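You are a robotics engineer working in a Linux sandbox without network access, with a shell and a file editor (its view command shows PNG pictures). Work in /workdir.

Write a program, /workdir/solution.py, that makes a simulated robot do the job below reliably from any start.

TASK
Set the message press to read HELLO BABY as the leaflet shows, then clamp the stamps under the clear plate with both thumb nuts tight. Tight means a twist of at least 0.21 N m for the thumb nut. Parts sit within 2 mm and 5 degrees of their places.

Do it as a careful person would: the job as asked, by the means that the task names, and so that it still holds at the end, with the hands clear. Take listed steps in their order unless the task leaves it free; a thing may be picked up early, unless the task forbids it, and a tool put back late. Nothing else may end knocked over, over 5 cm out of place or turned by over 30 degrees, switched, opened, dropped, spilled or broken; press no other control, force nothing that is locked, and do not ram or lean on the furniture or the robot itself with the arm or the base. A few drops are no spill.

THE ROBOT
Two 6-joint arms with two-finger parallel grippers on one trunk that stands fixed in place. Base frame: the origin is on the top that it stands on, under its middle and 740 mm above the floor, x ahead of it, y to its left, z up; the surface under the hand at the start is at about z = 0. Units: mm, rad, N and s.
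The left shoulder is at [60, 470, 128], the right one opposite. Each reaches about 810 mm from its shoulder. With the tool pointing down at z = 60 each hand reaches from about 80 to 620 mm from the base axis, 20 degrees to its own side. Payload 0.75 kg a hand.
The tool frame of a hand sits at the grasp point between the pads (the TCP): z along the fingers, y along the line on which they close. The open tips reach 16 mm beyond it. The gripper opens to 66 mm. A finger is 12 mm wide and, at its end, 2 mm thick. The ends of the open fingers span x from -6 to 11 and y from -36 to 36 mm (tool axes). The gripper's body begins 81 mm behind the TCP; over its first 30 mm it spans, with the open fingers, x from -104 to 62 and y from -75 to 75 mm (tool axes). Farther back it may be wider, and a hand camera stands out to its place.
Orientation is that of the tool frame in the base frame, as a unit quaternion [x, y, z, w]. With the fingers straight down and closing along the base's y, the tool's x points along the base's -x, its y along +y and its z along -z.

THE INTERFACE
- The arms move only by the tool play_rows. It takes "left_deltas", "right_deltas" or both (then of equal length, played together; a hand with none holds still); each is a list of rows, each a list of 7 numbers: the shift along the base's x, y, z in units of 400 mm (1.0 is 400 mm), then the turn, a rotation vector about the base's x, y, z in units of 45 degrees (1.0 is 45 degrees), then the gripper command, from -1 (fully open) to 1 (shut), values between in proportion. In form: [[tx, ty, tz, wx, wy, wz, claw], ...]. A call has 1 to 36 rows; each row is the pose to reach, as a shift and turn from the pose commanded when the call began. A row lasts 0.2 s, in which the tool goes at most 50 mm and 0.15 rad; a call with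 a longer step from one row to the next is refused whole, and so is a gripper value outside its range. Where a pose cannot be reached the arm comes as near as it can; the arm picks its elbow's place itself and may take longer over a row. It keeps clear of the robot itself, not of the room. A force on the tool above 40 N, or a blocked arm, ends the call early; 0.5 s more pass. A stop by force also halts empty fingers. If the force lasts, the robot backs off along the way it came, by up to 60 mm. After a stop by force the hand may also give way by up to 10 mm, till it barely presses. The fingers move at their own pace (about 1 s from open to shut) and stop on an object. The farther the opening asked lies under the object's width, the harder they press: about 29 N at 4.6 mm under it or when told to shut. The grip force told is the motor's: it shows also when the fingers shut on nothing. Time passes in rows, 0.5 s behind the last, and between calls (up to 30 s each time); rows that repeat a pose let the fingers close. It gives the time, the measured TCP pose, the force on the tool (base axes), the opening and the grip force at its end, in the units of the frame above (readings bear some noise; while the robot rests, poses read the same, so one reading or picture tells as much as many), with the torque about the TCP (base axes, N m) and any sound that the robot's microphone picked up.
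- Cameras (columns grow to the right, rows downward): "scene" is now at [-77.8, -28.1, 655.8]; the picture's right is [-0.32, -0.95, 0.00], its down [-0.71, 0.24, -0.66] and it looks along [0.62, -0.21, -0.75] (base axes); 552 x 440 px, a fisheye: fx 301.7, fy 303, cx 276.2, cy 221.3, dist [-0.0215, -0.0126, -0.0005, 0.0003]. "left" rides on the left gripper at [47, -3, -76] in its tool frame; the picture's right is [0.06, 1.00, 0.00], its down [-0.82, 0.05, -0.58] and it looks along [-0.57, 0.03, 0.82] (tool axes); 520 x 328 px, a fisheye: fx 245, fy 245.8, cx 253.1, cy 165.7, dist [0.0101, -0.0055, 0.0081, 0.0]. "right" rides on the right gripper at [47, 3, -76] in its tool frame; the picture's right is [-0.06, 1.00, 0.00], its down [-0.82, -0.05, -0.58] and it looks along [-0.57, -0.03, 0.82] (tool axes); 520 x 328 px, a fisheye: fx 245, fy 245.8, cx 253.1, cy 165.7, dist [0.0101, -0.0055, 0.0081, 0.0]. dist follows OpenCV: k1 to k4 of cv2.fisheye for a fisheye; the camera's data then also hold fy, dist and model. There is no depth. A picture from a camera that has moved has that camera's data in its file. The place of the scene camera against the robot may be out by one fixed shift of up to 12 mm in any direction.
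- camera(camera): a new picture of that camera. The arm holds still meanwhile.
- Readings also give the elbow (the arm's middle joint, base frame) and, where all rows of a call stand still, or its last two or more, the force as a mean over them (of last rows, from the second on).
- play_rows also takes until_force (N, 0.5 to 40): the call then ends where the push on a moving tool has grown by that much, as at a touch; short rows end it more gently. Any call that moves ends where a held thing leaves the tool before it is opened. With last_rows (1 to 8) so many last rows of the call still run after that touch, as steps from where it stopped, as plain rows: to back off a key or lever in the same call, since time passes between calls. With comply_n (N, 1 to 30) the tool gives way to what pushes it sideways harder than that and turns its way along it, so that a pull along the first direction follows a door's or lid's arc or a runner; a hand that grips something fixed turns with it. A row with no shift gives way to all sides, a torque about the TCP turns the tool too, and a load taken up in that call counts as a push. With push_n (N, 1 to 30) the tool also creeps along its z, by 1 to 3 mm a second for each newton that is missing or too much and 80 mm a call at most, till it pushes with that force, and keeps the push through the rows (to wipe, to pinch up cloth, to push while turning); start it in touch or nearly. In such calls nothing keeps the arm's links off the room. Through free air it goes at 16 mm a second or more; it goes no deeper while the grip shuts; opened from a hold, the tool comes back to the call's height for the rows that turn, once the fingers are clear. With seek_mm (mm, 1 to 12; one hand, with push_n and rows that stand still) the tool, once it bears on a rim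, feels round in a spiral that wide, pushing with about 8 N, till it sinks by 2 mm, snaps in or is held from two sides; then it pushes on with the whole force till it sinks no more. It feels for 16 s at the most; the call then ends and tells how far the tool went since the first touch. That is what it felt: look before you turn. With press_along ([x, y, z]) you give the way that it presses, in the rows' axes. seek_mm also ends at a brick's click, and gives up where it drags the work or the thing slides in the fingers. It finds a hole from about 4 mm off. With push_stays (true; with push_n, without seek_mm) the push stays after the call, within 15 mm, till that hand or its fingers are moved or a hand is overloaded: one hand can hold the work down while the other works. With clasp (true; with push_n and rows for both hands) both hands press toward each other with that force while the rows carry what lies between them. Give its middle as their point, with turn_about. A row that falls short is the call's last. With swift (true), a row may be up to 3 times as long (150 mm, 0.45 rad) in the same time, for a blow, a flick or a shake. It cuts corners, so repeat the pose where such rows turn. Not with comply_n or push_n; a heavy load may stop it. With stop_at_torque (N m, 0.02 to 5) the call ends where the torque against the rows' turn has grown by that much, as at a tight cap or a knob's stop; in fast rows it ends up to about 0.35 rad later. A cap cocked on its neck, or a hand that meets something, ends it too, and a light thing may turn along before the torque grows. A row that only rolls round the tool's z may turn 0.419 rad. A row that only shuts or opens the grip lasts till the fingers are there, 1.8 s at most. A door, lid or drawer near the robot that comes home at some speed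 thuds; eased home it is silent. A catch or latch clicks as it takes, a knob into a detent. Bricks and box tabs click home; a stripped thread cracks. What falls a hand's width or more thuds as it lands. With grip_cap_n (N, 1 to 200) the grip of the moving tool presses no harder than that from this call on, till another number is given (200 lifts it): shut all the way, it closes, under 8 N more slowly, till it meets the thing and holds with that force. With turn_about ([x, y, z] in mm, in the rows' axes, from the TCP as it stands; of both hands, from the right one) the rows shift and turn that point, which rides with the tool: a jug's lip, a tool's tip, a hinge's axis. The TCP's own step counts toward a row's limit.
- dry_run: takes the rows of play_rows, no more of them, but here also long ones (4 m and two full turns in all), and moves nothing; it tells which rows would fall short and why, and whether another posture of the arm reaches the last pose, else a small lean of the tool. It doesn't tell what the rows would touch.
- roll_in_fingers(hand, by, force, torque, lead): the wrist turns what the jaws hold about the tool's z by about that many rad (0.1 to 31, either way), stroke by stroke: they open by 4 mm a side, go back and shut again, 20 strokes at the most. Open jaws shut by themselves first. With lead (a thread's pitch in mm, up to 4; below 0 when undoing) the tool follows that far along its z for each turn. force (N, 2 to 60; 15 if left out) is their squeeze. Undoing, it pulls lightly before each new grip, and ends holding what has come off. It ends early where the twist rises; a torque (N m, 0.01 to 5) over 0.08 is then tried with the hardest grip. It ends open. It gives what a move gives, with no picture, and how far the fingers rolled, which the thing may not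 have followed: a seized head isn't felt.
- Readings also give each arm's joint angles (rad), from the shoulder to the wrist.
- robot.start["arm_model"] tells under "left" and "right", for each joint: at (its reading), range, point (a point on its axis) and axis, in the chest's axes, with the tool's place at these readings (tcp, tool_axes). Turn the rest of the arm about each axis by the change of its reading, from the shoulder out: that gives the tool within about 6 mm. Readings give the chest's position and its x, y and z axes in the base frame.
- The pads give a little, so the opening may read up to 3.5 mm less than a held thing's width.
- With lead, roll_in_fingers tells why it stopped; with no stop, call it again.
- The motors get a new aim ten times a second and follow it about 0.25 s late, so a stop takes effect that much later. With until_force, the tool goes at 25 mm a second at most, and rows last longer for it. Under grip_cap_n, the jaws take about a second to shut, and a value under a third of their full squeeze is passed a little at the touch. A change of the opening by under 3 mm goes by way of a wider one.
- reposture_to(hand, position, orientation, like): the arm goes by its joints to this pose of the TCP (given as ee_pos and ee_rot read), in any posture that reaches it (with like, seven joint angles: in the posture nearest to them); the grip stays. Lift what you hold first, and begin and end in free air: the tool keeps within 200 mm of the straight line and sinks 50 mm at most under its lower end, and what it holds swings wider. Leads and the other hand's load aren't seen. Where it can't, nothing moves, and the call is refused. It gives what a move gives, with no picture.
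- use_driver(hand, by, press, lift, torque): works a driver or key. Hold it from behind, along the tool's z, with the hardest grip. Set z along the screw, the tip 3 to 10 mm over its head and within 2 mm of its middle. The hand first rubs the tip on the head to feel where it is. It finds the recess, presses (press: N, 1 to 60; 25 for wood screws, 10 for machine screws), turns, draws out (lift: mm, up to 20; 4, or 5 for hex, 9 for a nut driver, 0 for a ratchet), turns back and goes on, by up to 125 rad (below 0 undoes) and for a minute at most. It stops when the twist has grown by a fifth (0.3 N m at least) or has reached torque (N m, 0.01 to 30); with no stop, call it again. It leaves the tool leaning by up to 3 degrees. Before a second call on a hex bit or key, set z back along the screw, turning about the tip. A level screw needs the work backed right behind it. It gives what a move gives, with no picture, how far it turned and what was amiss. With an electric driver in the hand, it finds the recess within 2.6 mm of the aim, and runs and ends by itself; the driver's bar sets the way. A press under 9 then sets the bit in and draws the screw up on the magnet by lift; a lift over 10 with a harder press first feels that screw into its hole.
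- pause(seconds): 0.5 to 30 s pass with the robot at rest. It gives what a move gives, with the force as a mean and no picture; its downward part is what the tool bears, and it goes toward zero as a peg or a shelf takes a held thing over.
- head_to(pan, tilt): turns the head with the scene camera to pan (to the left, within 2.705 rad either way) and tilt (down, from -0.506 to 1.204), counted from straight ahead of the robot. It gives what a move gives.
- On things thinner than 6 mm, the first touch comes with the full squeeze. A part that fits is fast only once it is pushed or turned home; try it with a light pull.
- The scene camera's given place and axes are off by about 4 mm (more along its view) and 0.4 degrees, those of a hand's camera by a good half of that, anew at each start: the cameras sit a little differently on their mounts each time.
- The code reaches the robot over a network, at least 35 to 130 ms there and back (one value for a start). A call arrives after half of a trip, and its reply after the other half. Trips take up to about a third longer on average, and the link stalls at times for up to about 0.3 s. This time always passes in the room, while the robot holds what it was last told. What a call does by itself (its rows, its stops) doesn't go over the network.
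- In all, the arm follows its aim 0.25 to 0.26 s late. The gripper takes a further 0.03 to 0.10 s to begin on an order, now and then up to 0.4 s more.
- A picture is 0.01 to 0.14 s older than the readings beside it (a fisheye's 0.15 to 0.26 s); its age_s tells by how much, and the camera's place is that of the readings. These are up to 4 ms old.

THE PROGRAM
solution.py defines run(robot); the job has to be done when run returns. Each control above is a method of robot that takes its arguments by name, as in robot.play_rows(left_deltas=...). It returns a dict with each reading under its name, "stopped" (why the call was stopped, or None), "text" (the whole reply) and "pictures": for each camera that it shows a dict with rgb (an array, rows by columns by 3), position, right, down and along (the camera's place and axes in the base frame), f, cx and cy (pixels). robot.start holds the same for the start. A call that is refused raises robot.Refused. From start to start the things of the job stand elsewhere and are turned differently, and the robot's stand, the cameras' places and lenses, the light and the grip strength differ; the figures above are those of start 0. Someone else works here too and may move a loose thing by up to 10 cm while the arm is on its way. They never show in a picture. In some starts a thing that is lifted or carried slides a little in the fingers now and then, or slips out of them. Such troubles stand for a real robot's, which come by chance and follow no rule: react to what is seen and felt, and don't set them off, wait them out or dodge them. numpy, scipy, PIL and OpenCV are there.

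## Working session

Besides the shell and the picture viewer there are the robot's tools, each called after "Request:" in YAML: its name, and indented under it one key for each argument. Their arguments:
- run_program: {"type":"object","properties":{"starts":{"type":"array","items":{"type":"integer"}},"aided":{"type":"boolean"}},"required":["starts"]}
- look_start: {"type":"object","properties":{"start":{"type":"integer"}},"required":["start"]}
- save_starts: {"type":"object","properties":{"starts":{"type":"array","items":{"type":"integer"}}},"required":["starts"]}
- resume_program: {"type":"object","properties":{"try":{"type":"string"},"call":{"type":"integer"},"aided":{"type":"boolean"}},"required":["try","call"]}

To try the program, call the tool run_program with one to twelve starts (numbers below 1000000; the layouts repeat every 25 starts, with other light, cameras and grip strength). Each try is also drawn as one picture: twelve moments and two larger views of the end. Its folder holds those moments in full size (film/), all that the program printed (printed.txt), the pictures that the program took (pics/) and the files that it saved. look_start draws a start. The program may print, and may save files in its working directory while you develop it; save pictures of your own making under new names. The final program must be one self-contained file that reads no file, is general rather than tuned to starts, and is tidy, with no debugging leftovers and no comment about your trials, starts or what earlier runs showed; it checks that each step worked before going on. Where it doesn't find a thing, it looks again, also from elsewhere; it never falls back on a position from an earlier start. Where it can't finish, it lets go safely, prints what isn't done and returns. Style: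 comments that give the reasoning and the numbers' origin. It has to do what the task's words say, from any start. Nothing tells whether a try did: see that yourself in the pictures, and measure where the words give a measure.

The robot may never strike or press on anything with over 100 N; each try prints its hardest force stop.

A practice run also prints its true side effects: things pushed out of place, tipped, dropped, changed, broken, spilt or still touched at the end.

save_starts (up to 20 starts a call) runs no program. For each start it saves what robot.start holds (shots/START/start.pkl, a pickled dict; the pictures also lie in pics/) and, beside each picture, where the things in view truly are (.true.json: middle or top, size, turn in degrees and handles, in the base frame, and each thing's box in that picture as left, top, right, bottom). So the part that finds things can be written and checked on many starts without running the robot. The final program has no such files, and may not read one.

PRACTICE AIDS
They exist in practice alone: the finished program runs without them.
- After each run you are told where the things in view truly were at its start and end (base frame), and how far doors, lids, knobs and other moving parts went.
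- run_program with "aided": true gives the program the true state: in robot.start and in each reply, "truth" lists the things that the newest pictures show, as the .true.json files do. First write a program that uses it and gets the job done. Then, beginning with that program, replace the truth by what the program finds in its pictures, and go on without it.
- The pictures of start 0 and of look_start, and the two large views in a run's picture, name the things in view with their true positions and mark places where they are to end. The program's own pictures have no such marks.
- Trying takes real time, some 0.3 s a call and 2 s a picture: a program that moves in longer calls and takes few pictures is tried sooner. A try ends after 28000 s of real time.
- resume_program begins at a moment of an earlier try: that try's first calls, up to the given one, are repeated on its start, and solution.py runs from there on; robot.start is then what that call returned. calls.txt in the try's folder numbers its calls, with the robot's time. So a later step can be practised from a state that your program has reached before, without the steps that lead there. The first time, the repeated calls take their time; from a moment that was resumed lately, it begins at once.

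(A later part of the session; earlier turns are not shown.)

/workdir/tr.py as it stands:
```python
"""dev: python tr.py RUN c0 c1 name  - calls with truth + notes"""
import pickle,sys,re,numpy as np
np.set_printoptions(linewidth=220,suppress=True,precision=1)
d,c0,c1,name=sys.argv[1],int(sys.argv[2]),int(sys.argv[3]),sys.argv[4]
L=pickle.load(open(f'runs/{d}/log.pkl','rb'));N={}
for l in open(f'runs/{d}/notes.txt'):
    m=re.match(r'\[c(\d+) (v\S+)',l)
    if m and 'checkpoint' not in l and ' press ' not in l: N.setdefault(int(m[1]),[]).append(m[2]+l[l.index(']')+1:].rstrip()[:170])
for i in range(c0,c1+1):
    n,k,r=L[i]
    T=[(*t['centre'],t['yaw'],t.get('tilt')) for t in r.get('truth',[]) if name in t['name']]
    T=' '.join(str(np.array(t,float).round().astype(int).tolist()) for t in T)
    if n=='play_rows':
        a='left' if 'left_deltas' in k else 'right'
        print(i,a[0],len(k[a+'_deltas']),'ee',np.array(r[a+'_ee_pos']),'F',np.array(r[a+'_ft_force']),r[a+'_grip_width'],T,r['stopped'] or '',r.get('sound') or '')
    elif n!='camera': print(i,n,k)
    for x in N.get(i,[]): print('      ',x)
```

Request:
run_program:
  starts: [28,32,38,43,45,46,47,48,49,35,41,42]
  aided: true

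```text
start 28: the program ran to its end; ended at 959 s after 509 calls; force stops 0; side effects: none; picture: runs/017_start28/film.png
truly, at the start (base frame, mm): letter b stamp middle [334.0, 188.0, 11.0], turned 134.0 degrees; letter o stamp middle [86.0, 134.0, 11.0], turned 86.0 degrees; letter y stamp middle [244.0, 166.0, 11.0], turned -4.0 degrees; letter l stamp middle [365.0, 52.0, 11.0], turned -81.0 degrees; letter a stamp middle [61.0, 302.0, 11.0], turned -178.0 degrees; letter e stamp middle [420.0, 71.0, 11.0], turned 131.0 degrees; letter l stamp middle [224.0, -371.0, 11.0], turned -122.0 degrees; letter h stamp middle [423.0, -121.0, 11.0], turned -29.0 degrees; letter b stamp middle [420.0, -216.0, 11.0], turned 134.0 degrees; clamp plate middle [451.0, 362.0, 18.0], turned 121.0 degrees; thumb nut middle [80.0, -174.0, 8.0], turned 144.0 degrees; thumb nut middle [311.0, -299.0, 8.0], turned 5.0 degrees; press frame middle [245.0, 20.0, 28.0], turned -90.0 degrees; letter r stamp middle [262.0, -167.0, 15.0], turned -90.0 degrees; letter v stamp middle [208.0, -215.0, 15.0], turned -90.0 degrees; letter f stamp middle [208.0, 207.0, 15.0], turned -90.0 degrees
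truly, at the end (base frame, mm): letter b stamp middle [223.0, 58.0, 22.0], turned -90.0 degrees; letter o stamp middle [266.0, -31.0, 22.0], turned 90.0 degrees; letter y stamp middle [222.0, -18.0, 22.0], turned -90.0 degrees; letter l stamp middle [267.0, 20.0, 22.0], turned -90.0 degrees; letter a stamp middle [223.0, 33.0, 22.0], turned -90.0 degrees; letter e stamp middle [267.0, 45.0, 22.0], turned -90.0 degrees; letter l stamp middle [267.0, -6.0, 22.0], turned -90.0 degrees; letter h stamp middle [267.0, 71.0, 22.0], turned -90.0 degrees; letter b stamp middle [223.0, 7.0, 22.0], turned -90.0 degrees; clamp plate middle [245.0, 20.0, 51.0], turned 89.0 degrees; thumb nut middle [245.0, 104.0, 46.0], turned 95.0 degrees; thumb nut middle [244.0, -64.0, 46.0], turned -83.0 degrees; letter v stamp middle [208.0, -215.0, 15.0], turned -90.0 degrees; letter f stamp middle [208.0, 207.0, 15.0], turned -90.0 degrees; letter r stamp middle [262.0, -167.0, 15.0], turned -90.0 degrees
the nut at y = 84 withstands 0.44 N m
the nut at y = -84 withstands 0.39 N m
the nut at y = -84 withstands 0.39 N m
the nut at y = 84 withstands 0.46 N m
DONE

start 32: the program ran to its end; ended at 897 s after 500 calls; force stops 0; side effects: none; picture: runs/017_start32/film.png
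truly, at the start (base frame, mm): letter b stamp middle [386.0, 44.0, 11.0], turned -100.0 degrees; letter o stamp middle [175.0, 37.0, 11.0], turned 100.0 degrees; letter y stamp middle [80.0, 86.0, 11.0], turned -115.0 degrees; letter l stamp middle [287.0, 237.0, 11.0], turned 80.0 degrees; letter a stamp middle [438.0, -89.0, 11.0], turned 67.0 degrees; letter e stamp middle [408.0, -223.0, 11.0], turned 75.0 degrees; letter l stamp middle [415.0, -367.0, 11.0], turned 131.0 degrees; letter h stamp middle [495.0, -348.0, 11.0], turned 120.0 degrees; letter b stamp middle [224.0, -485.0, 11.0], turned -123.0 degrees; clamp plate middle [438.0, 194.0, 18.0], turned -87.0 degrees; thumb nut middle [418.0, -19.0, 8.0], turned -123.0 degrees; thumb nut middle [171.0, -319.0, 8.0], turned -95.0 degrees; press frame middle [295.0, -130.0, 28.0], turned -90.0 degrees; letter f stamp middle [258.0, 57.0, 15.0], turned -90.0 degrees; letter r stamp middle [312.0, -317.0, 15.0], turned -90.0 degrees; letter v stamp middle [258.0, -365.0, 15.0], turned -90.0 degrees
truly, at the end (base frame, mm): letter b stamp middle [273.0, -92.0, 22.0], turned -90.0 degrees; letter o stamp middle [316.0, -182.0, 22.0], turned 90.0 degrees; letter y stamp middle [273.0, -169.0, 22.0], turned -90.0 degrees; letter l stamp middle [317.0, -156.0, 22.0], turned -90.0 degrees; letter a stamp middle [273.0, -118.0, 22.0], turned -90.0 degrees; letter e stamp middle [317.0, -105.0, 22.0], turned -90.0 degrees; letter l stamp middle [317.0, -131.0, 22.0], turned -90.0 degrees; letter h stamp middle [317.0, -80.0, 22.0], turned -90.0 degrees; letter b stamp middle [273.0, -143.0, 22.0], turned -90.0 degrees; clamp plate middle [294.0, -131.0, 51.0], turned -90.0 degrees; thumb nut middle [294.0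, -214.0, 46.0], turned 97.0 degrees; thumb nut middle [295.0, -46.0, 46.0], turned -86.0 degrees; letter v stamp middle [258.0, -365.0, 15.0], turned -90.0 degrees; letter r stamp middle [312.0, -317.0, 15.0], turned -90.0 degrees; press frame middle [295.0, -130.0, 28.0], turned -90.0 degrees
the nut at y = 84 withstands 0.40 N m
the nut at y = -84 withstands 0.44 N m
the nut at y = -84 withstands 0.47 N m
the nut at y = 84 withstands 0.39 N m
DONE

start 38: the program ran to its end; ended at 789 s after 461 calls; force stops 0; side effects: none; picture: runs/017_start38/film.png
truly, at the start (base frame, mm): letter b stamp middle [183.0, 320.0, 11.0], turned -104.0 degrees; letter o stamp middle [146.0, 4.0, 11.0], turned -68.0 degrees; letter y stamp middle [397.0, 30.0, 11.0], turned 67.0 degrees; letter l stamp middle [93.0, 130.0, 11.0], turned -147.0 degrees; letter a stamp middle [175.0, 226.0, 11.0], turned -68.0 degrees; letter e stamp middle [386.0, -369.0, 11.0], turned -138.0 degrees; letter l stamp middle [276.0, -401.0, 11.0], turned 1.0 degrees; letter h stamp middle [401.0, -319.0, 11.0], turned 115.0 degrees; letter b stamp middle [430.0, -83.0, 11.0], turned 68.0 degrees; clamp plate middle [480.0, 176.0, 18.0], turned 16.0 degrees; thumb nut middle [144.0, -72.0, 8.0], turned 8.0 degrees; thumb nut middle [435.0, -256.0, 8.0], turned -141.0 degrees; press frame middle [295.0, -30.0, 28.0], turned -90.0 degrees; letter r stamp middle [312.0, -217.0, 15.0], turned -90.0 degrees; letter v stamp middle [258.0, -265.0, 15.0], turned -90.0 degrees; leaflet middle [590.0, -125.0, 133.0], turned -91.0 degrees
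truly, at the end (base frame, mm): letter b stamp middle [273.0, -43.0, 22.0], turned -90.0 degrees; letter o stamp middle [316.0, -82.0, 22.0], turned -90.0 degrees; letter y stamp middle [273.0, -69.0, 22.0], turned -90.0 degrees; letter l stamp middle [317.0, -56.0, 22.0], turned -90.0 degrees; letter a stamp middle [273.0, -18.0, 22.0], turned -90.0 degrees; letter e stamp middle [317.0, -5.0, 22.0], turned -90.0 degrees; letter l stamp middle [317.0, -31.0, 22.0], turned -90.0 degrees; letter h stamp middle [317.0, 21.0, 22.0], turned 90.0 degrees; letter b stamp middle [273.0, 8.0, 22.0], turned -90.0 degrees; clamp plate middle [295.0, -30.0, 51.0], turned 90.0 degrees; thumb nut middle [296.0, 54.0, 46.0], turned -38.0 degrees; thumb nut middle [294.0, -114.0, 46.0], turned 140.0 degrees; letter v stamp middle [258.0, -265.0, 15.0], turned -90.0 degrees; letter r stamp middle [312.0, -217.0, 15.0], turned -90.0 degrees; letter f stamp middle [258.0, 157.0, 15.0], turned -90.0 degrees
the stamp B is no longer where it was
the nut at y = 84 withstands 0.41 N m
the nut at y = -84 withstands 0.41 N m
the nut at y = -84 withstands 0.41 N m
the nut at y = 84 withstands 0.42 N m
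DONE

start 43: the program ran to its end; ended at 901 s after 454 calls; force stops 0; side effects: none; picture: runs/017_start43/film.png
truly, at the start (base frame, mm): letter b stamp middle [378.0, 154.0, 11.0], turned 178.0 degrees; letter o stamp middle [272.0, 380.0, 11.0], turned 0.0 degrees; letter y stamp middle [390.0, 95.0, 11.0], turned -120.0 degrees; letter l stamp middle [431.0, 24.0, 11.0], turned 102.0 degrees; letter a stamp middle [363.0, -5.0, 11.0], turned 121.0 degrees; letter e stamp middle [197.0, -328.0, 11.0], turned 43.0 degrees; letter l stamp middle [371.0, -351.0, 11.0], turned 53.0 degrees; letter h stamp middle [336.0, -141.0, 11.0], turned 63.0 degrees; letter b stamp middle [363.0, -286.0, 11.0], turned -68.0 degrees; clamp plate middle [358.0, 336.0, 18.0], turned -85.0 degrees; thumb nut middle [396.0, -160.0, 8.0], turned -53.0 degrees; thumb nut middle [351.0, -235.0, 8.0], turned 120.0 degrees; letter r stamp middle [262.0, -167.0, 15.0], turned -90.0 degrees; letter f stamp middle [208.0, 207.0, 15.0], turned -90.0 degrees; letter v stamp middle [208.0, -215.0, 15.0], turned -90.0 degrees; press frame middle [245.0, 20.0, 28.0], turned -90.0 degrees
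truly, at the end (base frame, mm): letter b stamp middle [223.0, 58.0, 22.0], turned -90.0 degrees; letter o stamp middle [266.0, -31.0, 22.0], turned -90.0 degrees; letter y stamp middle [223.0, -18.0, 22.0], turned -90.0 degrees; letter l stamp middle [267.0, -6.0, 22.0], turned -90.0 degrees; letter a stamp middle [223.0, 32.0, 22.0], turned -90.0 degrees; letter e stamp middle [267.0, 45.0, 22.0], turned -90.0 degrees; letter l stamp middle [267.0, 20.0, 22.0], turned -90.0 degrees; letter h stamp middle [267.0, 71.0, 22.0], turned -90.0 degrees; letter b stamp middle [223.0, 7.0, 22.0], turned -90.0 degrees; clamp plate middle [245.0, 19.0, 51.0], turned -90.0 degrees; thumb nut middle [244.0, -64.0, 46.0], turned -83.0 degrees; thumb nut middle [246.0, 104.0, 46.0], turned -136.0 degrees; letter v stamp middle [208.0, -215.0, 15.0], turned -90.0 degrees; letter f stamp middle [208.0, 207.0, 15.0], turned -90.0 degrees; letter r stamp middle [262.0, -167.0, 15.0], turned -90.0 degrees
the nut is no longer where it was
the nut at y = 84 withstands 0.40 N m
the nut at y = -84 withstands 0.45 N m
the nut at y = -84 withstands 0.40 N m
the nut at y = 84 withstands 0.49 N m
DONE

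start 45: the program ran to its end; ended at 847 s after 485 calls; force stops 0; side effects: none; picture: runs/017_start45/film.png
truly, at the start (base frame, mm): letter b stamp middle [434.0, 36.0, 11.0], turned 148.0 degrees; letter o stamp middle [94.0, 110.0, 11.0], turned -143.0 degrees; letter y stamp middle [285.0, 320.0, 11.0], turned 53.0 degrees; letter l stamp middle [370.0, 132.0, 11.0], turned -58.0 degrees; letter a stamp middle [479.0, 89.0, 11.0], turned -15.0 degrees; letter e stamp middle [142.0, -117.0, 11.0], turned 136.0 degrees; letter l stamp middle [388.0, -202.0, 11.0], turned 31.0 degrees; letter h stamp middle [198.0, -361.0, 11.0], turned -13.0 degrees; letter b stamp middle [486.0, -36.0, 11.0], turned -159.0 degrees; clamp plate middle [545.0, 241.0, 18.0], turned 177.0 degrees; thumb nut middle [179.0, -20.0, 8.0], turned 107.0 degrees; thumb nut middle [394.0, -266.0, 8.0], turned -132.0 degrees; letter f stamp middle [258.0, 157.0, 15.0], turned -90.0 degrees; press frame middle [295.0, -30.0, 28.0], turned -90.0 degrees; letter r stamp middle [312.0, -217.0, 15.0], turned -90.0 degrees; letter v stamp middle [258.0, -265.0, 15.0], turned -90.0 degrees
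truly, at the end (base frame, mm): letter b stamp middle [273.0, 8.0, 22.0], turned -90.0 degrees; letter o stamp middle [317.0, -82.0, 22.0], turned -90.0 degrees; letter y stamp middle [272.0, -69.0, 22.0], turned -90.0 degrees; letter l stamp middle [316.0, -56.0, 22.0], turned -90.0 degrees; letter a stamp middle [273.0, -18.0, 22.0], turned -90.0 degrees; letter e stamp middle [317.0, -5.0, 22.0], turned -90.0 degrees; letter l stamp middle [317.0, -30.0, 22.0], turned -90.0 degrees; letter h stamp middle [317.0, 21.0, 22.0], turned 90.0 degrees; letter b stamp middle [273.0, -43.0, 22.0], turned -90.0 degrees; clamp plate middle [294.0, -30.0, 51.0], turned -90.0 degrees; thumb nut middle [295.0, 54.0, 46.0], turned -2.0 degrees; thumb nut middle [294.0, -114.0, 46.0], turned 147.0 degrees; letter v stamp middle [258.0, -265.0, 15.0], turned -90.0 degrees; letter r stamp middle [312.0, -217.0, 15.0], turned -90.0 degrees; letter f stamp middle [258.0, 157.0, 15.0], turned -90.0 degrees
the fingers met something above the stamp B
the fingers met something above the stamp B
the nut at y = 84 withstands 0.38 N m
the right arm was stopped: stopped in row 10 (right hand): the torque grew by the amount asked; the commanded pose is now the measured one
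the nut at y = -84 withstands 0.39 N m
the nut at y = -84 withstands 0.39 N m
the nut at y = 84 withstands 0.44 N m
DONE

start 46: the program ran to its end; ended at 892 s after 514 calls; force stops 0; side effects: none; picture: runs/017_start46/film.png
truly, at the start (base frame, mm): letter b stamp middle [398.0, 127.0, 11.0], turned -8.0 degrees; letter o stamp middle [346.0, 107.0, 11.0], turned 144.0 degrees; letter y stamp middle [348.0, 509.0, 11.0], turned -64.0 degrees; letter l stamp middle [370.0, 183.0, 11.0], turned -159.0 degrees; letter a stamp middle [435.0, 392.0, 11.0], turned -100.0 degrees; letter e stamp middle [326.0, -75.0, 11.0], turned 144.0 degrees; letter l stamp middle [213.0, -279.0, 11.0], turned 118.0 degrees; letter h stamp middle [362.0, 32.0, 11.0], turned -72.0 degrees; letter b stamp middle [453.0, -77.0, 11.0], turned -110.0 degrees; clamp plate middle [364.0, 365.0, 18.0], turned -90.0 degrees; thumb nut middle [363.0, -158.0, 8.0], turned 81.0 degrees; thumb nut middle [114.0, -20.0, 8.0], turned 90.0 degrees; letter r stamp middle [262.0, -67.0, 15.0], turned -90.0 degrees; letter v stamp middle [208.0, -115.0, 15.0], turned -90.0 degrees; press frame middle [245.0, 120.0, 28.0], turned -90.0 degrees; letter f stamp middle [208.0, 307.0, 15.0], turned -90.0 degrees
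truly, at the end (base frame, mm): letter b stamp middle [223.0, 159.0, 22.0], turned -90.0 degrees; letter o stamp middle [267.0, 69.0, 22.0], turned 90.0 degrees; letter y stamp middle [223.0, 82.0, 22.0], turned -90.0 degrees; letter l stamp middle [267.0, 120.0, 22.0], turned -90.0 degrees; letter a stamp middle [223.0, 133.0, 22.0], turned -90.0 degrees; letter e stamp middle [267.0, 146.0, 22.0], turned -90.0 degrees; letter l stamp middle [267.0, 95.0, 22.0], turned -90.0 degrees; letter h stamp middle [267.0, 172.0, 22.0], turned -90.0 degrees; letter b stamp middle [223.0, 107.0, 22.0], turned -90.0 degrees; clamp plate middle [245.0, 121.0, 51.0], turned -90.0 degrees; thumb nut middle [245.0, 36.0, 46.0], turned 98.0 degrees; thumb nut middle [246.0, 204.0, 46.0], turned -46.0 degrees; letter f stamp middle [208.0, 307.0, 15.0], turned -90.0 degrees; press frame middle [245.0, 120.0, 28.0], turned -90.0 degrees; letter v stamp middle [208.0, -115.0, 15.0], turned -90.0 degrees
the stamp L does not go into its place
the nut at y = 84 withstands 0.38 N m
the nut at y = -84 withstands 0.39 N m
the nut at y = -84 withstands 0.41 N m
the nut at y = 84 withstands 0.39 N m
DONE

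start 47: the program ran to its end; ended at 815 s after 454 calls; force stops 0; side effects: none; picture: runs/017_start47/film.png
truly, at the start (base frame, mm): letter b stamp middle [161.0, 11.0, 11.0], turned -39.0 degrees; letter o stamp middle [248.0, 333.0, 11.0], turned 180.0 degrees; letter y stamp middle [90.0, 254.0, 11.0], turned -89.0 degrees; letter l stamp middle [150.0, 126.0, 11.0], turned -81.0 degrees; letter a stamp middle [468.0, 9.0, 11.0], turned 79.0 degrees; letter e stamp middle [474.0, -98.0, 11.0], turned -19.0 degrees; letter l stamp middle [157.0, -266.0, 11.0], turned -95.0 degrees; letter h stamp middle [400.0, -259.0, 11.0], turned -99.0 degrees; letter b stamp middle [55.0, -89.0, 11.0], turned 95.0 degrees; clamp plate middle [462.0, 255.0, 18.0], turned 176.0 degrees; thumb nut middle [126.0, -130.0, 8.0], turned -66.0 degrees; thumb nut middle [416.0, -74.0, 8.0], turned -151.0 degrees; letter f stamp middle [258.0, 157.0, 15.0], turned -90.0 degrees; letter r stamp middle [312.0, -217.0, 15.0], turned -90.0 degrees; press frame middle [295.0, -30.0, 28.0], turned -90.0 degrees; letter v stamp middle [258.0, -265.0, 15.0], turned -90.0 degrees
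truly, at the end (base frame, mm): letter b stamp middle [273.0, 8.0, 22.0], turned -90.0 degrees; letter o stamp middle [317.0, -81.0, 22.0], turned -91.0 degrees; letter y stamp middle [273.0, -68.0, 22.0], turned -90.0 degrees; letter l stamp middle [317.0, -56.0, 22.0], turned -90.0 degrees; letter a stamp middle [273.0, -17.0, 22.0], turned -90.0 degrees; letter e stamp middle [317.0, -5.0, 22.0], turned -90.0 degrees; letter l stamp middle [317.0, -30.0, 22.0], turned -90.0 degrees; letter h stamp middle [317.0, 21.0, 22.0], turned -90.0 degrees; letter b stamp middle [273.0, -43.0, 22.0], turned -90.0 degrees; clamp plate middle [295.0, -31.0, 51.0], turned 90.0 degrees; thumb nut middle [294.0, -114.0, 46.0], turned -173.0 degrees; thumb nut middle [296.0, 54.0, 46.0], turned -42.0 degrees; letter v stamp middle [258.0, -265.0, 15.0], turned -90.0 degrees; letter r stamp middle [312.0, -217.0, 15.0], turned -90.0 degrees; letter f stamp middle [258.0, 157.0, 15.0], turned -90.0 degrees
the stamp H is no longer where it was
the stamp A lies too deep in the fingers
the nut at y = 84 withstands 0.46 N m
the right arm was stopped: stopped in row 10 (right hand): the torque grew by the amount asked; the commanded pose is now the measured one
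the nut at y = -84 withstands 0.43 N m
the nut at y = -84 withstands 0.45 N m
the nut at y = 84 withstands 0.48 N m
DONE

start 48: the program ran to its end; ended at 824 s after 462 calls; force stops 0; side effects: none; picture: runs/017_start48/film.png
truly, at the start (base frame, mm): letter b stamp middle [328.0, 334.0, 11.0], turned 16.0 degrees; letter o stamp middle [94.0, 48.0, 11.0], turned -133.0 degrees; letter y stamp middle [431.0, 320.0, 11.0], turned 143.0 degrees; letter l stamp middle [119.0, 215.0, 11.0], turned 10.0 degrees; letter a stamp middle [455.0, -60.0, 11.0], turned 46.0 degrees; letter e stamp middle [414.0, -281.0, 11.0], turned -173.0 degrees; letter l stamp middle [168.0, -16.0, 11.0], turned -45.0 degrees; letter h stamp middle [55.0, -196.0, 11.0], turned 94.0 degrees; letter b stamp middle [399.0, -216.0, 11.0], turned -119.0 degrees; clamp plate middle [436.0, 117.0, 18.0], turned -69.0 degrees; thumb nut middle [112.0, -310.0, 8.0], turned -67.0 degrees; thumb nut middle [469.0, -122.0, 8.0], turned -124.0 degrees; press frame middle [295.0, -30.0, 28.0], turned -90.0 degrees; letter f stamp middle [258.0, 157.0, 15.0], turned -90.0 degrees; letter r stamp middle [312.0, -217.0, 15.0], turned -90.0 degrees; letter v stamp middle [258.0, -265.0, 15.0], turned -90.0 degrees
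truly, at the end (base frame, mm): letter b stamp middle [273.0, 8.0, 22.0], turned -90.0 degrees; letter o stamp middle [316.0, -82.0, 22.0], turned -90.0 degrees; letter y stamp middle [272.0, -69.0, 22.0], turned -90.0 degrees; letter l stamp middle [317.0, -56.0, 22.0], turned -90.0 degrees; letter a stamp middle [273.0, -17.0, 22.0], turned -90.0 degrees; letter e stamp middle [317.0, -5.0, 22.0], turned -90.0 degrees; letter l stamp middle [317.0, -31.0, 22.0], turned -90.0 degrees; letter h stamp middle [317.0, 21.0, 22.0], turned 90.0 degrees; letter b stamp middle [273.0, -43.0, 22.0], turned -90.0 degrees; clamp plate middle [295.0, -31.0, 51.0], turned 90.0 degrees; thumb nut middle [294.0, -114.0, 46.0], turned -129.0 degrees; thumb nut middle [296.0, 54.0, 46.0], turned 49.0 degrees; letter v stamp middle [258.0, -265.0, 15.0], turned -90.0 degrees; letter r stamp middle [312.0, -217.0, 15.0], turned -90.0 degrees; letter f stamp middle [258.0, 157.0, 15.0], turned -90.0 degrees
the stamp B is no longer where it was
the nut at y = 84 withstands 0.40 N m
the nut at y = -84 withstands 0.47 N m
the nut at y = -84 withstands 0.43 N m
the nut at y = 84 withstands 0.42 N m
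DONE

start 49: the program ran to its end; ended at 926 s after 465 calls; force stops 0; side effects: none; picture: runs/017_start49/film.png
truly, at the start (base frame, mm): letter b stamp middle [406.0, -20.0, 11.0], turned 70.0 degrees; letter o stamp middle [128.0, 140.0, 11.0], turned 165.0 degrees; letter y stamp middle [177.0, 178.0, 11.0], turned 96.0 degrees; letter l stamp middle [568.0, 284.0, 11.0], turned -179.0 degrees; letter a stamp middle [76.0, 294.0, 11.0], turned 109.0 degrees; letter e stamp middle [467.0, -134.0, 11.0], turned 60.0 degrees; letter l stamp middle [201.0, -254.0, 11.0], turned 147.0 degrees; letter h stamp middle [445.0, 41.0, 11.0], turned -87.0 degrees; letter b stamp middle [79.0, -62.0, 11.0], turned 137.0 degrees; clamp plate middle [419.0, 245.0, 18.0], turned -78.0 degrees; thumb nut middle [261.0, -343.0, 8.0], turned -72.0 degrees; thumb nut middle [450.0, -256.0, 8.0], turned -153.0 degrees; letter r stamp middle [312.0, -117.0, 15.0], turned -90.0 degrees; letter f stamp middle [258.0, 257.0, 15.0], turned -90.0 degrees; letter v stamp middle [258.0, -165.0, 15.0], turned -90.0 degrees; press frame middle [295.0, 70.0, 28.0], turned -90.0 degrees
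truly, at the end (base frame, mm): letter b stamp middle [273.0, 57.0, 22.0], turned -90.0 degrees; letter o stamp middle [316.0, 19.0, 22.0], turned 90.0 degrees; letter y stamp middle [273.0, 32.0, 22.0], turned -90.0 degrees; letter l stamp middle [317.0, 70.0, 22.0], turned -90.0 degrees; letter a stamp middle [273.0, 83.0, 22.0], turned -90.0 degrees; letter e stamp middle [317.0, 95.0, 22.0], turned -90.0 degrees; letter l stamp middle [317.0, 44.0, 22.0], turned -90.0 degrees; letter h stamp middle [317.0, 121.0, 22.0], turned -90.0 degrees; letter b stamp middle [273.0, 108.0, 22.0], turned -90.0 degrees; clamp plate middle [294.0, 70.0, 51.0], turned -90.0 degrees; thumb nut middle [296.0, 154.0, 46.0], turned -134.0 degrees; thumb nut middle [294.0, -14.0, 46.0], turned 140.0 degrees; letter f stamp middle [258.0, 257.0, 15.0], turned -90.0 degrees; letter v stamp middle [258.0, -165.0, 15.0], turned -90.0 degrees; letter r stamp middle [312.0, -117.0, 15.0], turned -90.0 degrees
the stamp H lies too deep in the fingers
the nut at y = 84 withstands 0.45 N m
the nut at y = -84 withstands 0.41 N m
the nut at y = -84 withstands 0.41 N m
the nut at y = 84 withstands 0.42 N m
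DONE

start 35: the program ran to its end; ended at 1372 s after 750 calls; force stops 0; side effects: none; picture: runs/017_start35/film.png
truly, at the start (base frame, mm): letter b stamp middle [117.0, 183.0, 11.0], turned -124.0 degrees; letter o stamp middle [122.0, -84.0, 11.0], turned 154.0 degrees; letter y stamp middle [284.0, 257.0, 11.0], turned -166.0 degrees; letter l stamp middle [181.0, 13.0, 11.0], turned -55.0 degrees; letter a stamp middle [345.0, -188.0, 11.0], turned -126.0 degrees; letter e stamp middle [346.0, -383.0, 11.0], turned 31.0 degrees; letter l stamp middle [422.0, -259.0, 11.0], turned 43.0 degrees; letter h stamp middle [340.0, -307.0, 11.0], turned 72.0 degrees; letter b stamp middle [424.0, -471.0, 11.0], turned -145.0 degrees; clamp plate middle [409.0, 35.0, 18.0], turned -108.0 degrees; thumb nut middle [477.0, -360.0, 8.0], turned 68.0 degrees; thumb nut middle [114.0, -285.0, 8.0], turned -78.0 degrees; letter r stamp middle [262.0, -317.0, 15.0], turned -90.0 degrees; letter f stamp middle [208.0, 57.0, 15.0], turned -90.0 degrees; press frame middle [245.0, -130.0, 28.0], turned -90.0 degrees; letter v stamp middle [208.0, -365.0, 15.0], turned -90.0 degrees
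truly, at the end (base frame, mm): letter b stamp middle [223.0, -143.0, 22.0], turned -90.0 degrees; letter o stamp middle [266.0, -182.0, 22.0], turned -90.0 degrees; letter y stamp middle [223.0, -169.0, 22.0], turned -90.0 degrees; letter l stamp middle [267.0, -156.0, 22.0], turned -90.0 degrees; letter a stamp middle [223.0, -118.0, 22.0], turned -90.0 degrees; letter e stamp middle [267.0, -105.0, 22.0], turned -90.0 degrees; letter l stamp middle [267.0, -130.0, 22.0], turned -90.0 degrees; letter h stamp middle [267.0, -80.0, 22.0], turned 90.0 degrees; letter b stamp middle [223.0, -92.0, 22.0], turned -90.0 degrees; clamp plate middle [244.0, -131.0, 51.0], turned 90.0 degrees; thumb nut middle [244.0, -215.0, 46.0], turned -79.0 degrees; thumb nut middle [245.0, -47.0, 46.0], turned 70.0 degrees; letter v stamp middle [208.0, -365.0, 15.0], turned -90.0 degrees; letter r stamp middle [262.0, -317.0, 15.0], turned -90.0 degrees; press frame middle [245.0, -131.0, 28.0], turned -90.0 degrees
the stamp L is no longer where it was
the nut at y = 84 withstands 0.51 N m
the nut at y = -84 withstands 0.39 N m
the nut at y = -84 withstands 0.41 N m
the nut at y = 84 withstands 0.57 N m
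DONE

start 41: the program ran to its end; ended at 1027 s after 492 calls; force stops 0; side effects: none; picture: runs/017_start41/film.png
truly, at the start (base frame, mm): letter b stamp middle [30.0, 149.0, 11.0], turned -79.0 degrees; letter o stamp middle [-37.0, 373.0, 11.0], turned -78.0 degrees; letter y stamp middle [260.0, 442.0, 11.0], turned -65.0 degrees; letter l stamp middle [338.0, 144.0, 11.0], turned 74.0 degrees; letter a stamp middle [55.0, 213.0, 11.0], turned 166.0 degrees; letter e stamp middle [80.0, -100.0, 11.0], turned -21.0 degrees; letter l stamp middle [353.0, -106.0, 11.0], turned -82.0 degrees; letter h stamp middle [96.0, 0.0, 11.0], turned 120.0 degrees; letter b stamp middle [333.0, -233.0, 11.0], turned -129.0 degrees; clamp plate middle [310.0, 303.0, 18.0], turned -75.0 degrees; thumb nut middle [425.0, -175.0, 8.0], turned -86.0 degrees; thumb nut middle [284.0, -111.0, 8.0], turned 133.0 degrees; press frame middle [195.0, 70.0, 28.0], turned -90.0 degrees; letter r stamp middle [212.0, -117.0, 15.0], turned -90.0 degrees; leaflet middle [510.0, 78.0, 133.0], turned -96.0 degrees; letter v stamp middle [158.0, -165.0, 15.0], turned -90.0 degrees
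truly, at the end (base frame, mm): letter b stamp middle [173.0, 108.0, 22.0], turned -90.0 degrees; letter o stamp middle [217.0, 18.0, 22.0], turned -90.0 degrees; letter y stamp middle [173.0, 31.0, 22.0], turned -90.0 degrees; letter l stamp middle [217.0, 69.0, 22.0], turned -90.0 degrees; letter a stamp middle [173.0, 83.0, 22.0], turned -90.0 degrees; letter e stamp middle [217.0, 95.0, 22.0], turned -90.0 degrees; letter l stamp middle [217.0, 44.0, 22.0], turned -90.0 degrees; letter h stamp middle [217.0, 121.0, 22.0], turned 90.0 degrees; letter b stamp middle [173.0, 57.0, 22.0], turned -90.0 degrees; clamp plate middle [195.0, 69.0, 51.0], turned -91.0 degrees; thumb nut middle [194.0, -14.0, 46.0], turned 58.0 degrees; thumb nut middle [196.0, 154.0, 46.0], turned -175.0 degrees; letter f stamp middle [158.0, 257.0, 15.0], turned -90.0 degrees; letter v stamp middle [158.0, -165.0, 15.0], turned -90.0 degrees; letter r stamp middle [212.0, -117.0, 15.0], turned -90.0 degrees
the left arm was stopped: out of reach
the left arm was stopped: out of reach
the nut at y = 84 withstands 0.48 N m
the nut at y = -84 withstands 0.41 N m
the nut at y = -84 withstands 0.42 N m
the nut at y = 84 withstands 0.46 N m
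DONE

start 42: the program ran to its end; ended at 1051 s after 539 calls; force stops 0; side effects: none; picture: runs/017_start42/film.png
truly, at the start (base frame, mm): letter b stamp middle [419.0, 132.0, 11.0], turned 147.0 degrees; letter o stamp middle [218.0, 155.0, 12.0], turned 142.0 degrees; letter y stamp middle [75.0, 98.0, 11.0], turned 113.0 degrees; letter l stamp middle [162.0, 253.0, 11.0], turned -56.0 degrees; letter a stamp middle [383.0, -19.0, 11.0], turned 54.0 degrees; letter e stamp middle [431.0, 22.0, 11.0], turned -30.0 degrees; letter l stamp middle [367.0, -139.0, 11.0], turned -164.0 degrees; letter h stamp middle [75.0, -295.0, 11.0], turned 129.0 degrees; letter b stamp middle [56.0, -169.0, 11.0], turned -118.0 degrees; clamp plate middle [367.0, 294.0, 18.0], turned -90.0 degrees; thumb nut middle [309.0, -158.0, 8.0], turned 59.0 degrees; thumb nut middle [423.0, -290.0, 8.0], turned -161.0 degrees; press frame middle [245.0, 20.0, 28.0], turned -90.0 degrees; letter r stamp middle [262.0, -167.0, 15.0], turned -90.0 degrees; leaflet middle [568.0, -3.0, 133.0], turned -89.0 degrees; letter v stamp middle [208.0, -215.0, 15.0], turned -90.0 degrees
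truly, at the end (base frame, mm): letter b stamp middle [223.0, 58.0, 22.0], turned -90.0 degrees; letter o stamp middle [267.0, -31.0, 22.0], turned 90.0 degrees; letter y stamp middle [223.0, -19.0, 22.0], turned -90.0 degrees; letter l stamp middle [267.0, -6.0, 22.0], turned -90.0 degrees; letter a stamp middle [223.0, 33.0, 22.0], turned -90.0 degrees; letter e stamp middle [267.0, 46.0, 22.0], turned -90.0 degrees; letter l stamp middle [267.0, 20.0, 22.0], turned -90.0 degrees; letter h stamp middle [267.0, 71.0, 22.0], turned -90.0 degrees; letter b stamp middle [223.0, 7.0, 22.0], turned -90.0 degrees; clamp plate middle [245.0, 20.0, 51.0], turned -90.0 degrees; thumb nut middle [246.0, 104.0, 46.0], turned -88.0 degrees; thumb nut middle [244.0, -64.0, 46.0], turned -86.0 degrees; letter v stamp middle [208.0, -215.0, 15.0], turned -90.0 degrees; letter f stamp middle [208.0, 207.0, 15.0], turned -90.0 degrees; letter r stamp middle [262.0, -167.0, 15.0], turned -90.0 degrees
the fingers met something above the stamp E
the stamp L is no longer where it was
the left arm does not reach [271. -28.  60.]
the nut at y = 84 withstands 0.40 N m
the nut at y = -84 withstands 0.46 N m
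the nut at y = -84 withstands 0.44 N m
the nut at y = 84 withstands 0.52 N m
DONE
```

```bash
cd /workdir; grep -E "TROUBLE" runs/017*/notes.txt | cut -c1-170; grep -h "gripped" runs/017*/notes.txt | awk '{print $NF}' | sort -n | awk '{a[NR]=$1} END{print NR; for(i=1;i<=12;i++) printf "%s ",a[i]; print ""; for(i=NR-12;i<=NR;i++) printf "%s ",a[i]; print ""}'; for r in runs/017*; do echo -n "$r attempts: "; grep -h " attempt " $r/notes.txt | awk '{if($5==0 && NR>1) printf "%d ", last+1; last=$5} END{print last+1}'; done;  for r in runs/016*; do echo -n "$r attempts: "; grep -hE "insert|MOVE" $r/notes.txt | awk '{if($4=="MOVE"){ if(last!="") printf "%d ", last+1; last=""} else last=$5} END{print last+1}'; done
```

```text
runs/017_start35/notes.txt:[c136 v49 t259] TROUBLE the stamp L is no longer where it was
runs/017_start38/notes.txt:[c226 v88 t340] TROUBLE the stamp B is no longer where it was
runs/017_start41/notes.txt:[c131 v48 t253] TROUBLE the left arm was stopped: out of reach
runs/017_start41/notes.txt:[c136 v48 t267] TROUBLE the left arm was stopped: out of reach
runs/017_start42/notes.txt:[c84 v32 t183] TROUBLE the fingers met something above the stamp E
runs/017_start42/notes.txt:[c125 v45 t251] TROUBLE the stamp L is no longer where it was
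runs/017_start42/notes.txt:[c188 v61 t364] TROUBLE the left arm does not reach [271. -28.  60.]
runs/017_start43/notes.txt:[c247 v91 t450] TROUBLE the nut is no longer where it was
runs/017_start45/notes.txt:[c200 v74 t333] TROUBLE the fingers met something above the stamp B
runs/017_start45/notes.txt:[c206 v75 t346] TROUBLE the fingers met something above the stamp B
runs/017_start45/notes.txt:[c454 v133 t789] TROUBLE the right arm was stopped: stopped in row 10 (right hand): the torque grew by the amount asked; the commanded pose is 
runs/017_start46/notes.txt:[c168 v68 t250] TROUBLE the stamp L does not go into its place
runs/017_start47/notes.txt:[c62 v25 t132] TROUBLE the stamp H is no longer where it was
runs/017_start47/notes.txt:[c192 v71 t313] TROUBLE the stamp A lies too deep in the fingers
runs/017_start47/notes.txt:[c424 v125 t758] TROUBLE the right arm was stopped: stopped in row 10 (right hand): the torque grew by the amount asked; the commanded pose is 
runs/017_start48/notes.txt:[c173 v67 t271] TROUBLE the stamp B is no longer where it was
runs/017_start49/notes.txt:[c69 v27 t153] TROUBLE the stamp H lies too deep in the fingers
170
-8.66 -7.86 -4.07 -4.05 -3.73 -3.38 -3.0 -2.81 -2.71 -2.7 -2.58 -2.57 
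0.7 0.7 0.8 0.81 0.87 0.98 0.99 1.32 1.67 1.77 1.81 1.97 2.22 
runs/017_start28 attempts: 1 1 1 2 1 1 1 2 1 1 2 1
runs/017_start32 attempts: 1 1 1 3 1 1 1 1 2 1 2 1
runs/017_start35 attempts: 1 1 1 1 1 1 1 1 1 1 1 1
runs/017_start38 attempts: 2 1 5 2 1 1 1 1 2 1 1 1
runs/017_start41 attempts: 1 1 1 1 1 1 1 1 1 1 1 1
runs/017_start42 attempts: 1 1 1 1 4 1 1 1 1 2 3 1
runs/017_start43 attempts: 2 1 1 1 1 1 1 1 1 1 1 1
runs/017_start45 attempts: 1 1 1 3 1 1 1 1 3 1 1 2
runs/017_start46 attempts: 1 1 1 8 1 1 1 1 1 1 1 1 1
runs/017_start47 attempts: 1 1 1 1 2 1 1 1 1 1 1 1
runs/017_start48 attempts: 2 2 1 1 2 1 1 1 1 1 1 1
runs/017_start49 attempts: 1 1 1 2 1 1 1 1 1 1 1 1
runs/016_start25 attempts: 3 1 1 1 1 1 1 1 1 1 4 1
runs/016_start29 attempts: 1 1 1 1 1 1 5 1 1 1 1 1
runs/016_start30 attempts: 2 1 1 1 1 1 1 1 2 1 2 1
runs/016_start33 attempts: 1 1 1 2 1 1 1 1 1 1 1 1
runs/016_start34 attempts: 1 3 2 1 1 1 1 1 1 1 1 1
runs/016_start35 attempts: 2 1 1 1 1 2 1 2 1 1 5 1
runs/016_start36 attempts: 1 1 1 1 1 1 1 1 1 1 1 1
runs/016_start37 attempts: 1 1 2 1 1 1 1 1 1 1 2 2
runs/016_start39 attempts: 1 3 1 1 1 2 1 1 1 1 3 1
runs/016_start40 attempts: 1 1 1 1 3 1 1 1 1 1 2 2
runs/016_start41 attempts: 1 1 1 1 1 1 1 2 1 1 1 1
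runs/016_start42 attempts: 1 2 3 2 1 2 1 2 6 1 1 1 1
```

```bash
cd /workdir; python tr.py 017_start46 116 170 "letter l" | cut -c1-190
```

```text
116 r 2 ee [ 213.1 -279.1   29.4] F [-1.  0.  3.] 25.1 [267, 120, 22, -90, 0] [211, -280, 11, 118, 0]  
       v43 gripped stamp L 25.1 -0.95
117 r 5 ee [ 213.1 -277.9   58.6] F [-1.2  0.2 -4.7] 25.1 [267, 120, 22, -90, 0] [212, -278, 40, 118, 0]  
       v44   load 0.91 0.92 [  0.09   0.35  -0.04 -16.18   0.09  -5.59] 25.1
119 r 27 ee [266.   95.5  91.1] F [ -6.1 -15.9  -2. ] 25.1 [267, 120, 22, -90, 0] [266, 94, 76, -90, 1]  
120 r 5 ee [268.3  92.2  52.6] F [ -5.6 -12.3  -0.4] 25.1 [267, 120, 22, -90, 0] [267, 91, 37, -90, 1]  
       v45   load 0.86 0.87 [  0.04  -0.54   0.04 -12.04   1.88  -7.33] 25.1
       v45 attempt 0 3.85
122 r 4 ee [269.3  95.7  43.6] F [ 5.4 13.1  2. ] 25.1 [267, 120, 22, -90, 0] [269, 95, 28, -90, 1]  
       v46   load 0.77 0.77 [-0.11  0.11 -0.13 -1.33  5.73 -1.82] 25.1
       v46 insert [ 2.15  1.95  4.87  6.98  0.11 -1.92] 2.42
124 r 3 ee [269.4  96.4  43.5] F [4.3 8.7 7.3] 25.1 [267, 120, 22, -90, 0] [269, 96, 28, -90, 1]  
       v47   load 0.78 0.78 [-0.12 -0.01 -0.03 -2.65  4.14  0.01] 25.1
       v47 insert [ 2.25  2.64  4.76  8.93 -0.19 -1.67] 4.44
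126 r 4 ee [268.3  95.1  54.3] F [-0.2 -0.5 -4.8] 25.1 [267, 120, 22, -90, 0] [268, 95, 39, -90, 1]  
       v48   load 0.81 0.81 [ 0.09  0.16 -0.35 -3.93 -4.23  2.76] 25.1
       v48 attempt 1 4.36
128 r 4 ee [267.2  92.5  43.7] F [ 7.  14.8 -0.5] 25.1 [267, 120, 22, -90, 0] [267, 92, 28, -89, 1]  
       v49   load 0.74 0.74 [ 0.04 -0.32  0.65  4.11  0.22 -0.76] 25.1
       v49 insert [ 0.29 -1.3   5.09  5.96 -2.15  0.41] 1.72
130 r 3 ee [267.2  92.6  43.7] F [4.3 8.9 7.5] 25.1 [267, 120, 22, -90, 0] [267, 93, 28, -89, 2]  
       v50   load 0.75 0.75 [-0.01  0.11 -0.25 -1.73  0.53 -2.42] 25.1
       v50 insert [ 0.3  -0.68  4.9  14.35 -5.31 -0.47] 5.64
132 r 4 ee [266.6  91.8  57.4] F [ 1.3 -0.4 -4. ] 25.1 [267, 120, 22, -90, 0] [266, 91, 42, -90, 1]  
       v51   load 0.87 0.87 [-0.03  0.24 -0.48 -4.45 -0.02  2.66] 25.1
       v51 attempt 2 4.44
134 r 4 ee [267.   94.3  46.9] F [0.9 1.6 2.8] 25.1 [267, 120, 22, -90, 0] [267, 94, 31, -90, 2]  
       v52   load 0.87 0.87 [ 0.08 -0.33  0.51  0.69 -0.84  1.72] 25.1
       v52 insert [ 0.12  0.88  8.33 15.39 -6.14 -2.3 ] 6.86
136 r 3 ee [266.8  94.   43.4] F [0.8 2.5 2.8] 25.1 [267, 120, 22, -90, 0] [267, 94, 28, -90, 2]  
       v53   load 0.73 0.73 [-0.15  0.2  -0.19  0.9   4.75  0.27] 25.1
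       v53 insert [-0.25  0.86  4.45 14.81 -2.31 -2.25] 6.57
138 r 4 ee [265.9  93.6  56.7] F [ 0.8  0.1 -5.2] 25.1 [267, 120, 22, -90, 0] [266, 93, 41, -89, 1]  
       v54   load 0.83 0.83 [-0.03  0.19 -0.37 -1.12 -0.01  4.06] 25.1
       v54 attempt 3 4.49
140 r 4 ee [267.8  94.2  46.9] F [0.5 1.7 3.3] 25.1 [267, 120, 22, -90, 0] [268, 94, 31, -90, 2]  
       v55   load 0.81 0.81 [ 0.29 -0.27  0.43  2.12 -8.74  1.45] 25.1
       v55 insert [  1.1    1.05   8.09  13.96 -14.82  -0.82] 5.37
142 r 3 ee [266.4  93.9  43.2] F [1.4 2.5 3. ] 25.1 [267, 120, 22, -90, 0] [266, 94, 28, -90, 2]  
       v56   load 0.84 0.84 [-0.18  0.16 -0.11  3.09  4.76 -3.04] 25.1
       v56 insert [-0.36  1.4   5.69 18.78 -3.95 -1.26] 4.96
144 r 4 ee [266.1  93.   57.5] F [ 0.5 -0.2 -4.2] 25.1 [267, 120, 22, -90, 0] [266, 93, 42, -90, 1]  
       v57   load 0.79 0.8 [-0.1   0.13 -0.31 -4.27  2.91  0.01] 25.1
       v57 attempt 4 4.48
146 r 4 ee [267.9  93.9  47.2] F [-0.2  2.1  1.8] 25.1 [267, 120, 22, -90, 0] [268, 94, 32, -90, 2]  
       v58   load 0.81 0.81 [  0.35  -0.22   0.31   0.87 -11.33   2.7 ] 25.1
       v58 insert [  1.5    1.22   8.46  15.32 -15.48  -0.11] 7.13
148 r 3 ee [267.9  93.2  44.5] F [0.4 0.9 1.5] 25.1 [267, 120, 22, -90, 0] [268, 94, 29, -90, 2]  
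       v59   load 0.77 0.74 [ 0.12  0.53 -0.43  2.26 -6.   -2.33] 25.1
       v59 insert [  1.54   1.19   5.25  16.52 -21.5   -3.5 ] 6.64
150 r 4 ee [267.8  93.   57.9] F [-0.6  0.1 -5.5] 25.1 [267, 120, 22, -90, 0] [268, 93, 42, -90, 1]  
       v60   load 0.75 0.75 [-0.33 -0.41  0.31 -0.67 10.83 -6.35] 25.1
       v60 attempt 5 4.29
152 r 4 ee [266.7  93.2  47.1] F [0.4 2.4 3.3] 25.1 [267, 120, 22, -90, 0] [266, 93, 32, -90, 1]  
       v61   load 0.87 0.87 [ 0.08 -0.27  0.35 -0.66  0.13  0.72] 25.1
       v61 insert [-0.24  0.11  8.31 10.41 -2.26  0.8 ] 6.79
154 r 3 ee [266.7  93.   44.2] F [0.2 1.8 2.9] 25.1 [267, 120, 22, -90, 0] [267, 93, 29, -90, 1]  
       v62   load 0.79 0.78 [-0.12  0.41 -0.38  2.29  2.37  2.38] 25.1
       v62 insert [-0.31  0.43  4.99 12.   -2.06  2.36] 7.02
156 r 4 ee [266.6  92.5  57.1] F [-0.5  0.7 -4.4] 25.1 [267, 120, 22, -90, 0] [267, 92, 42, -89, 1]  
       v63   load 0.84 0.84 [-0.06 -0.08 -0.02 -0.87  2.63  1.61] 25.1
       v63 attempt 6 4.33
158 r 4 ee [267.6  93.   45. ] F [2.3 3.4 2. ] 25.1 [267, 120, 22, -90, 0] [268, 93, 30, -90, 1]  
       v64   load 0.81 0.81 [  0.34  -0.13   0.2    4.81 -11.3    2.16] 25.1
       v64 insert [  1.2    0.65   7.88  15.65 -12.2   -2.22] 5.35
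160 r 3 ee [267.8  93.3  43.3] F [0.8 1.7 3.6] 25.1 [267, 120, 22, -90, 0] [268, 93, 28, -90, 1]  
       v65   load 0.72 0.73 [ 0.    0.03 -0.   -1.77 -2.15 -3.47] 25.1
       v65 insert [  1.02   0.13   4.4   13.75 -15.55  -6.46] 6.47
162 r 4 ee [267.4  92.9  58.5] F [ 0.6 -0.4 -4.3] 25.1 [267, 120, 22, -90, 0] [267, 92, 43, -90, 1]  
       v66   load 0.81 0.81 [-0.18  0.02 -0.01  0.34  5.22 -1.5 ] 25.1
       v66 attempt 7 4.15
164 r 4 ee [267.2  93.7  46.2] F [0.5 2.1 2.3] 25.1 [267, 120, 22, -90, 0] [267, 93, 31, -90, 1]  
       v67   load 0.87 0.87 [ 0.07 -0.19  0.16 -2.16 -0.12  0.59] 25.1
       v67 insert [ 0.15  0.59  7.26  7.81 -0.43 -5.01] 6.47
166 r 3 ee [267.4  93.8  42.9] F [-0.3  2.1  2.6] 25.1 [267, 120, 22, -90, 0] [267, 94, 27, -90, 1]  
       v68   load 0.72 0.71 [-0.11 -0.44  0.36 -4.07  5.26 -2.5 ] 25.1
       v68 insert [ 0.23  0.59  4.35  2.23  1.75 -7.43] 6.83
168 r 4 ee [266.4  92.5  56.4] F [ 0.5  0.3 -3.9] 25.1 [267, 120, 22, -90, 0] [266, 92, 41, -90, 1]  
       v68 TROUBLE the stamp L does not go into its place
169 r 2 ee [266.4  93.   56.8] F [ 0.1 -0.3 -3.9] 25.1 [267, 120, 22, -90, 0] [266, 92, 41, -90, 1]  
170 r 8 ee [359.8  34.5  92.2] F [ 4.5  9.4 -0.4] 25.1 [267, 120, 22, -90, 0] [360, 34, 76, -90, 1]  
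```

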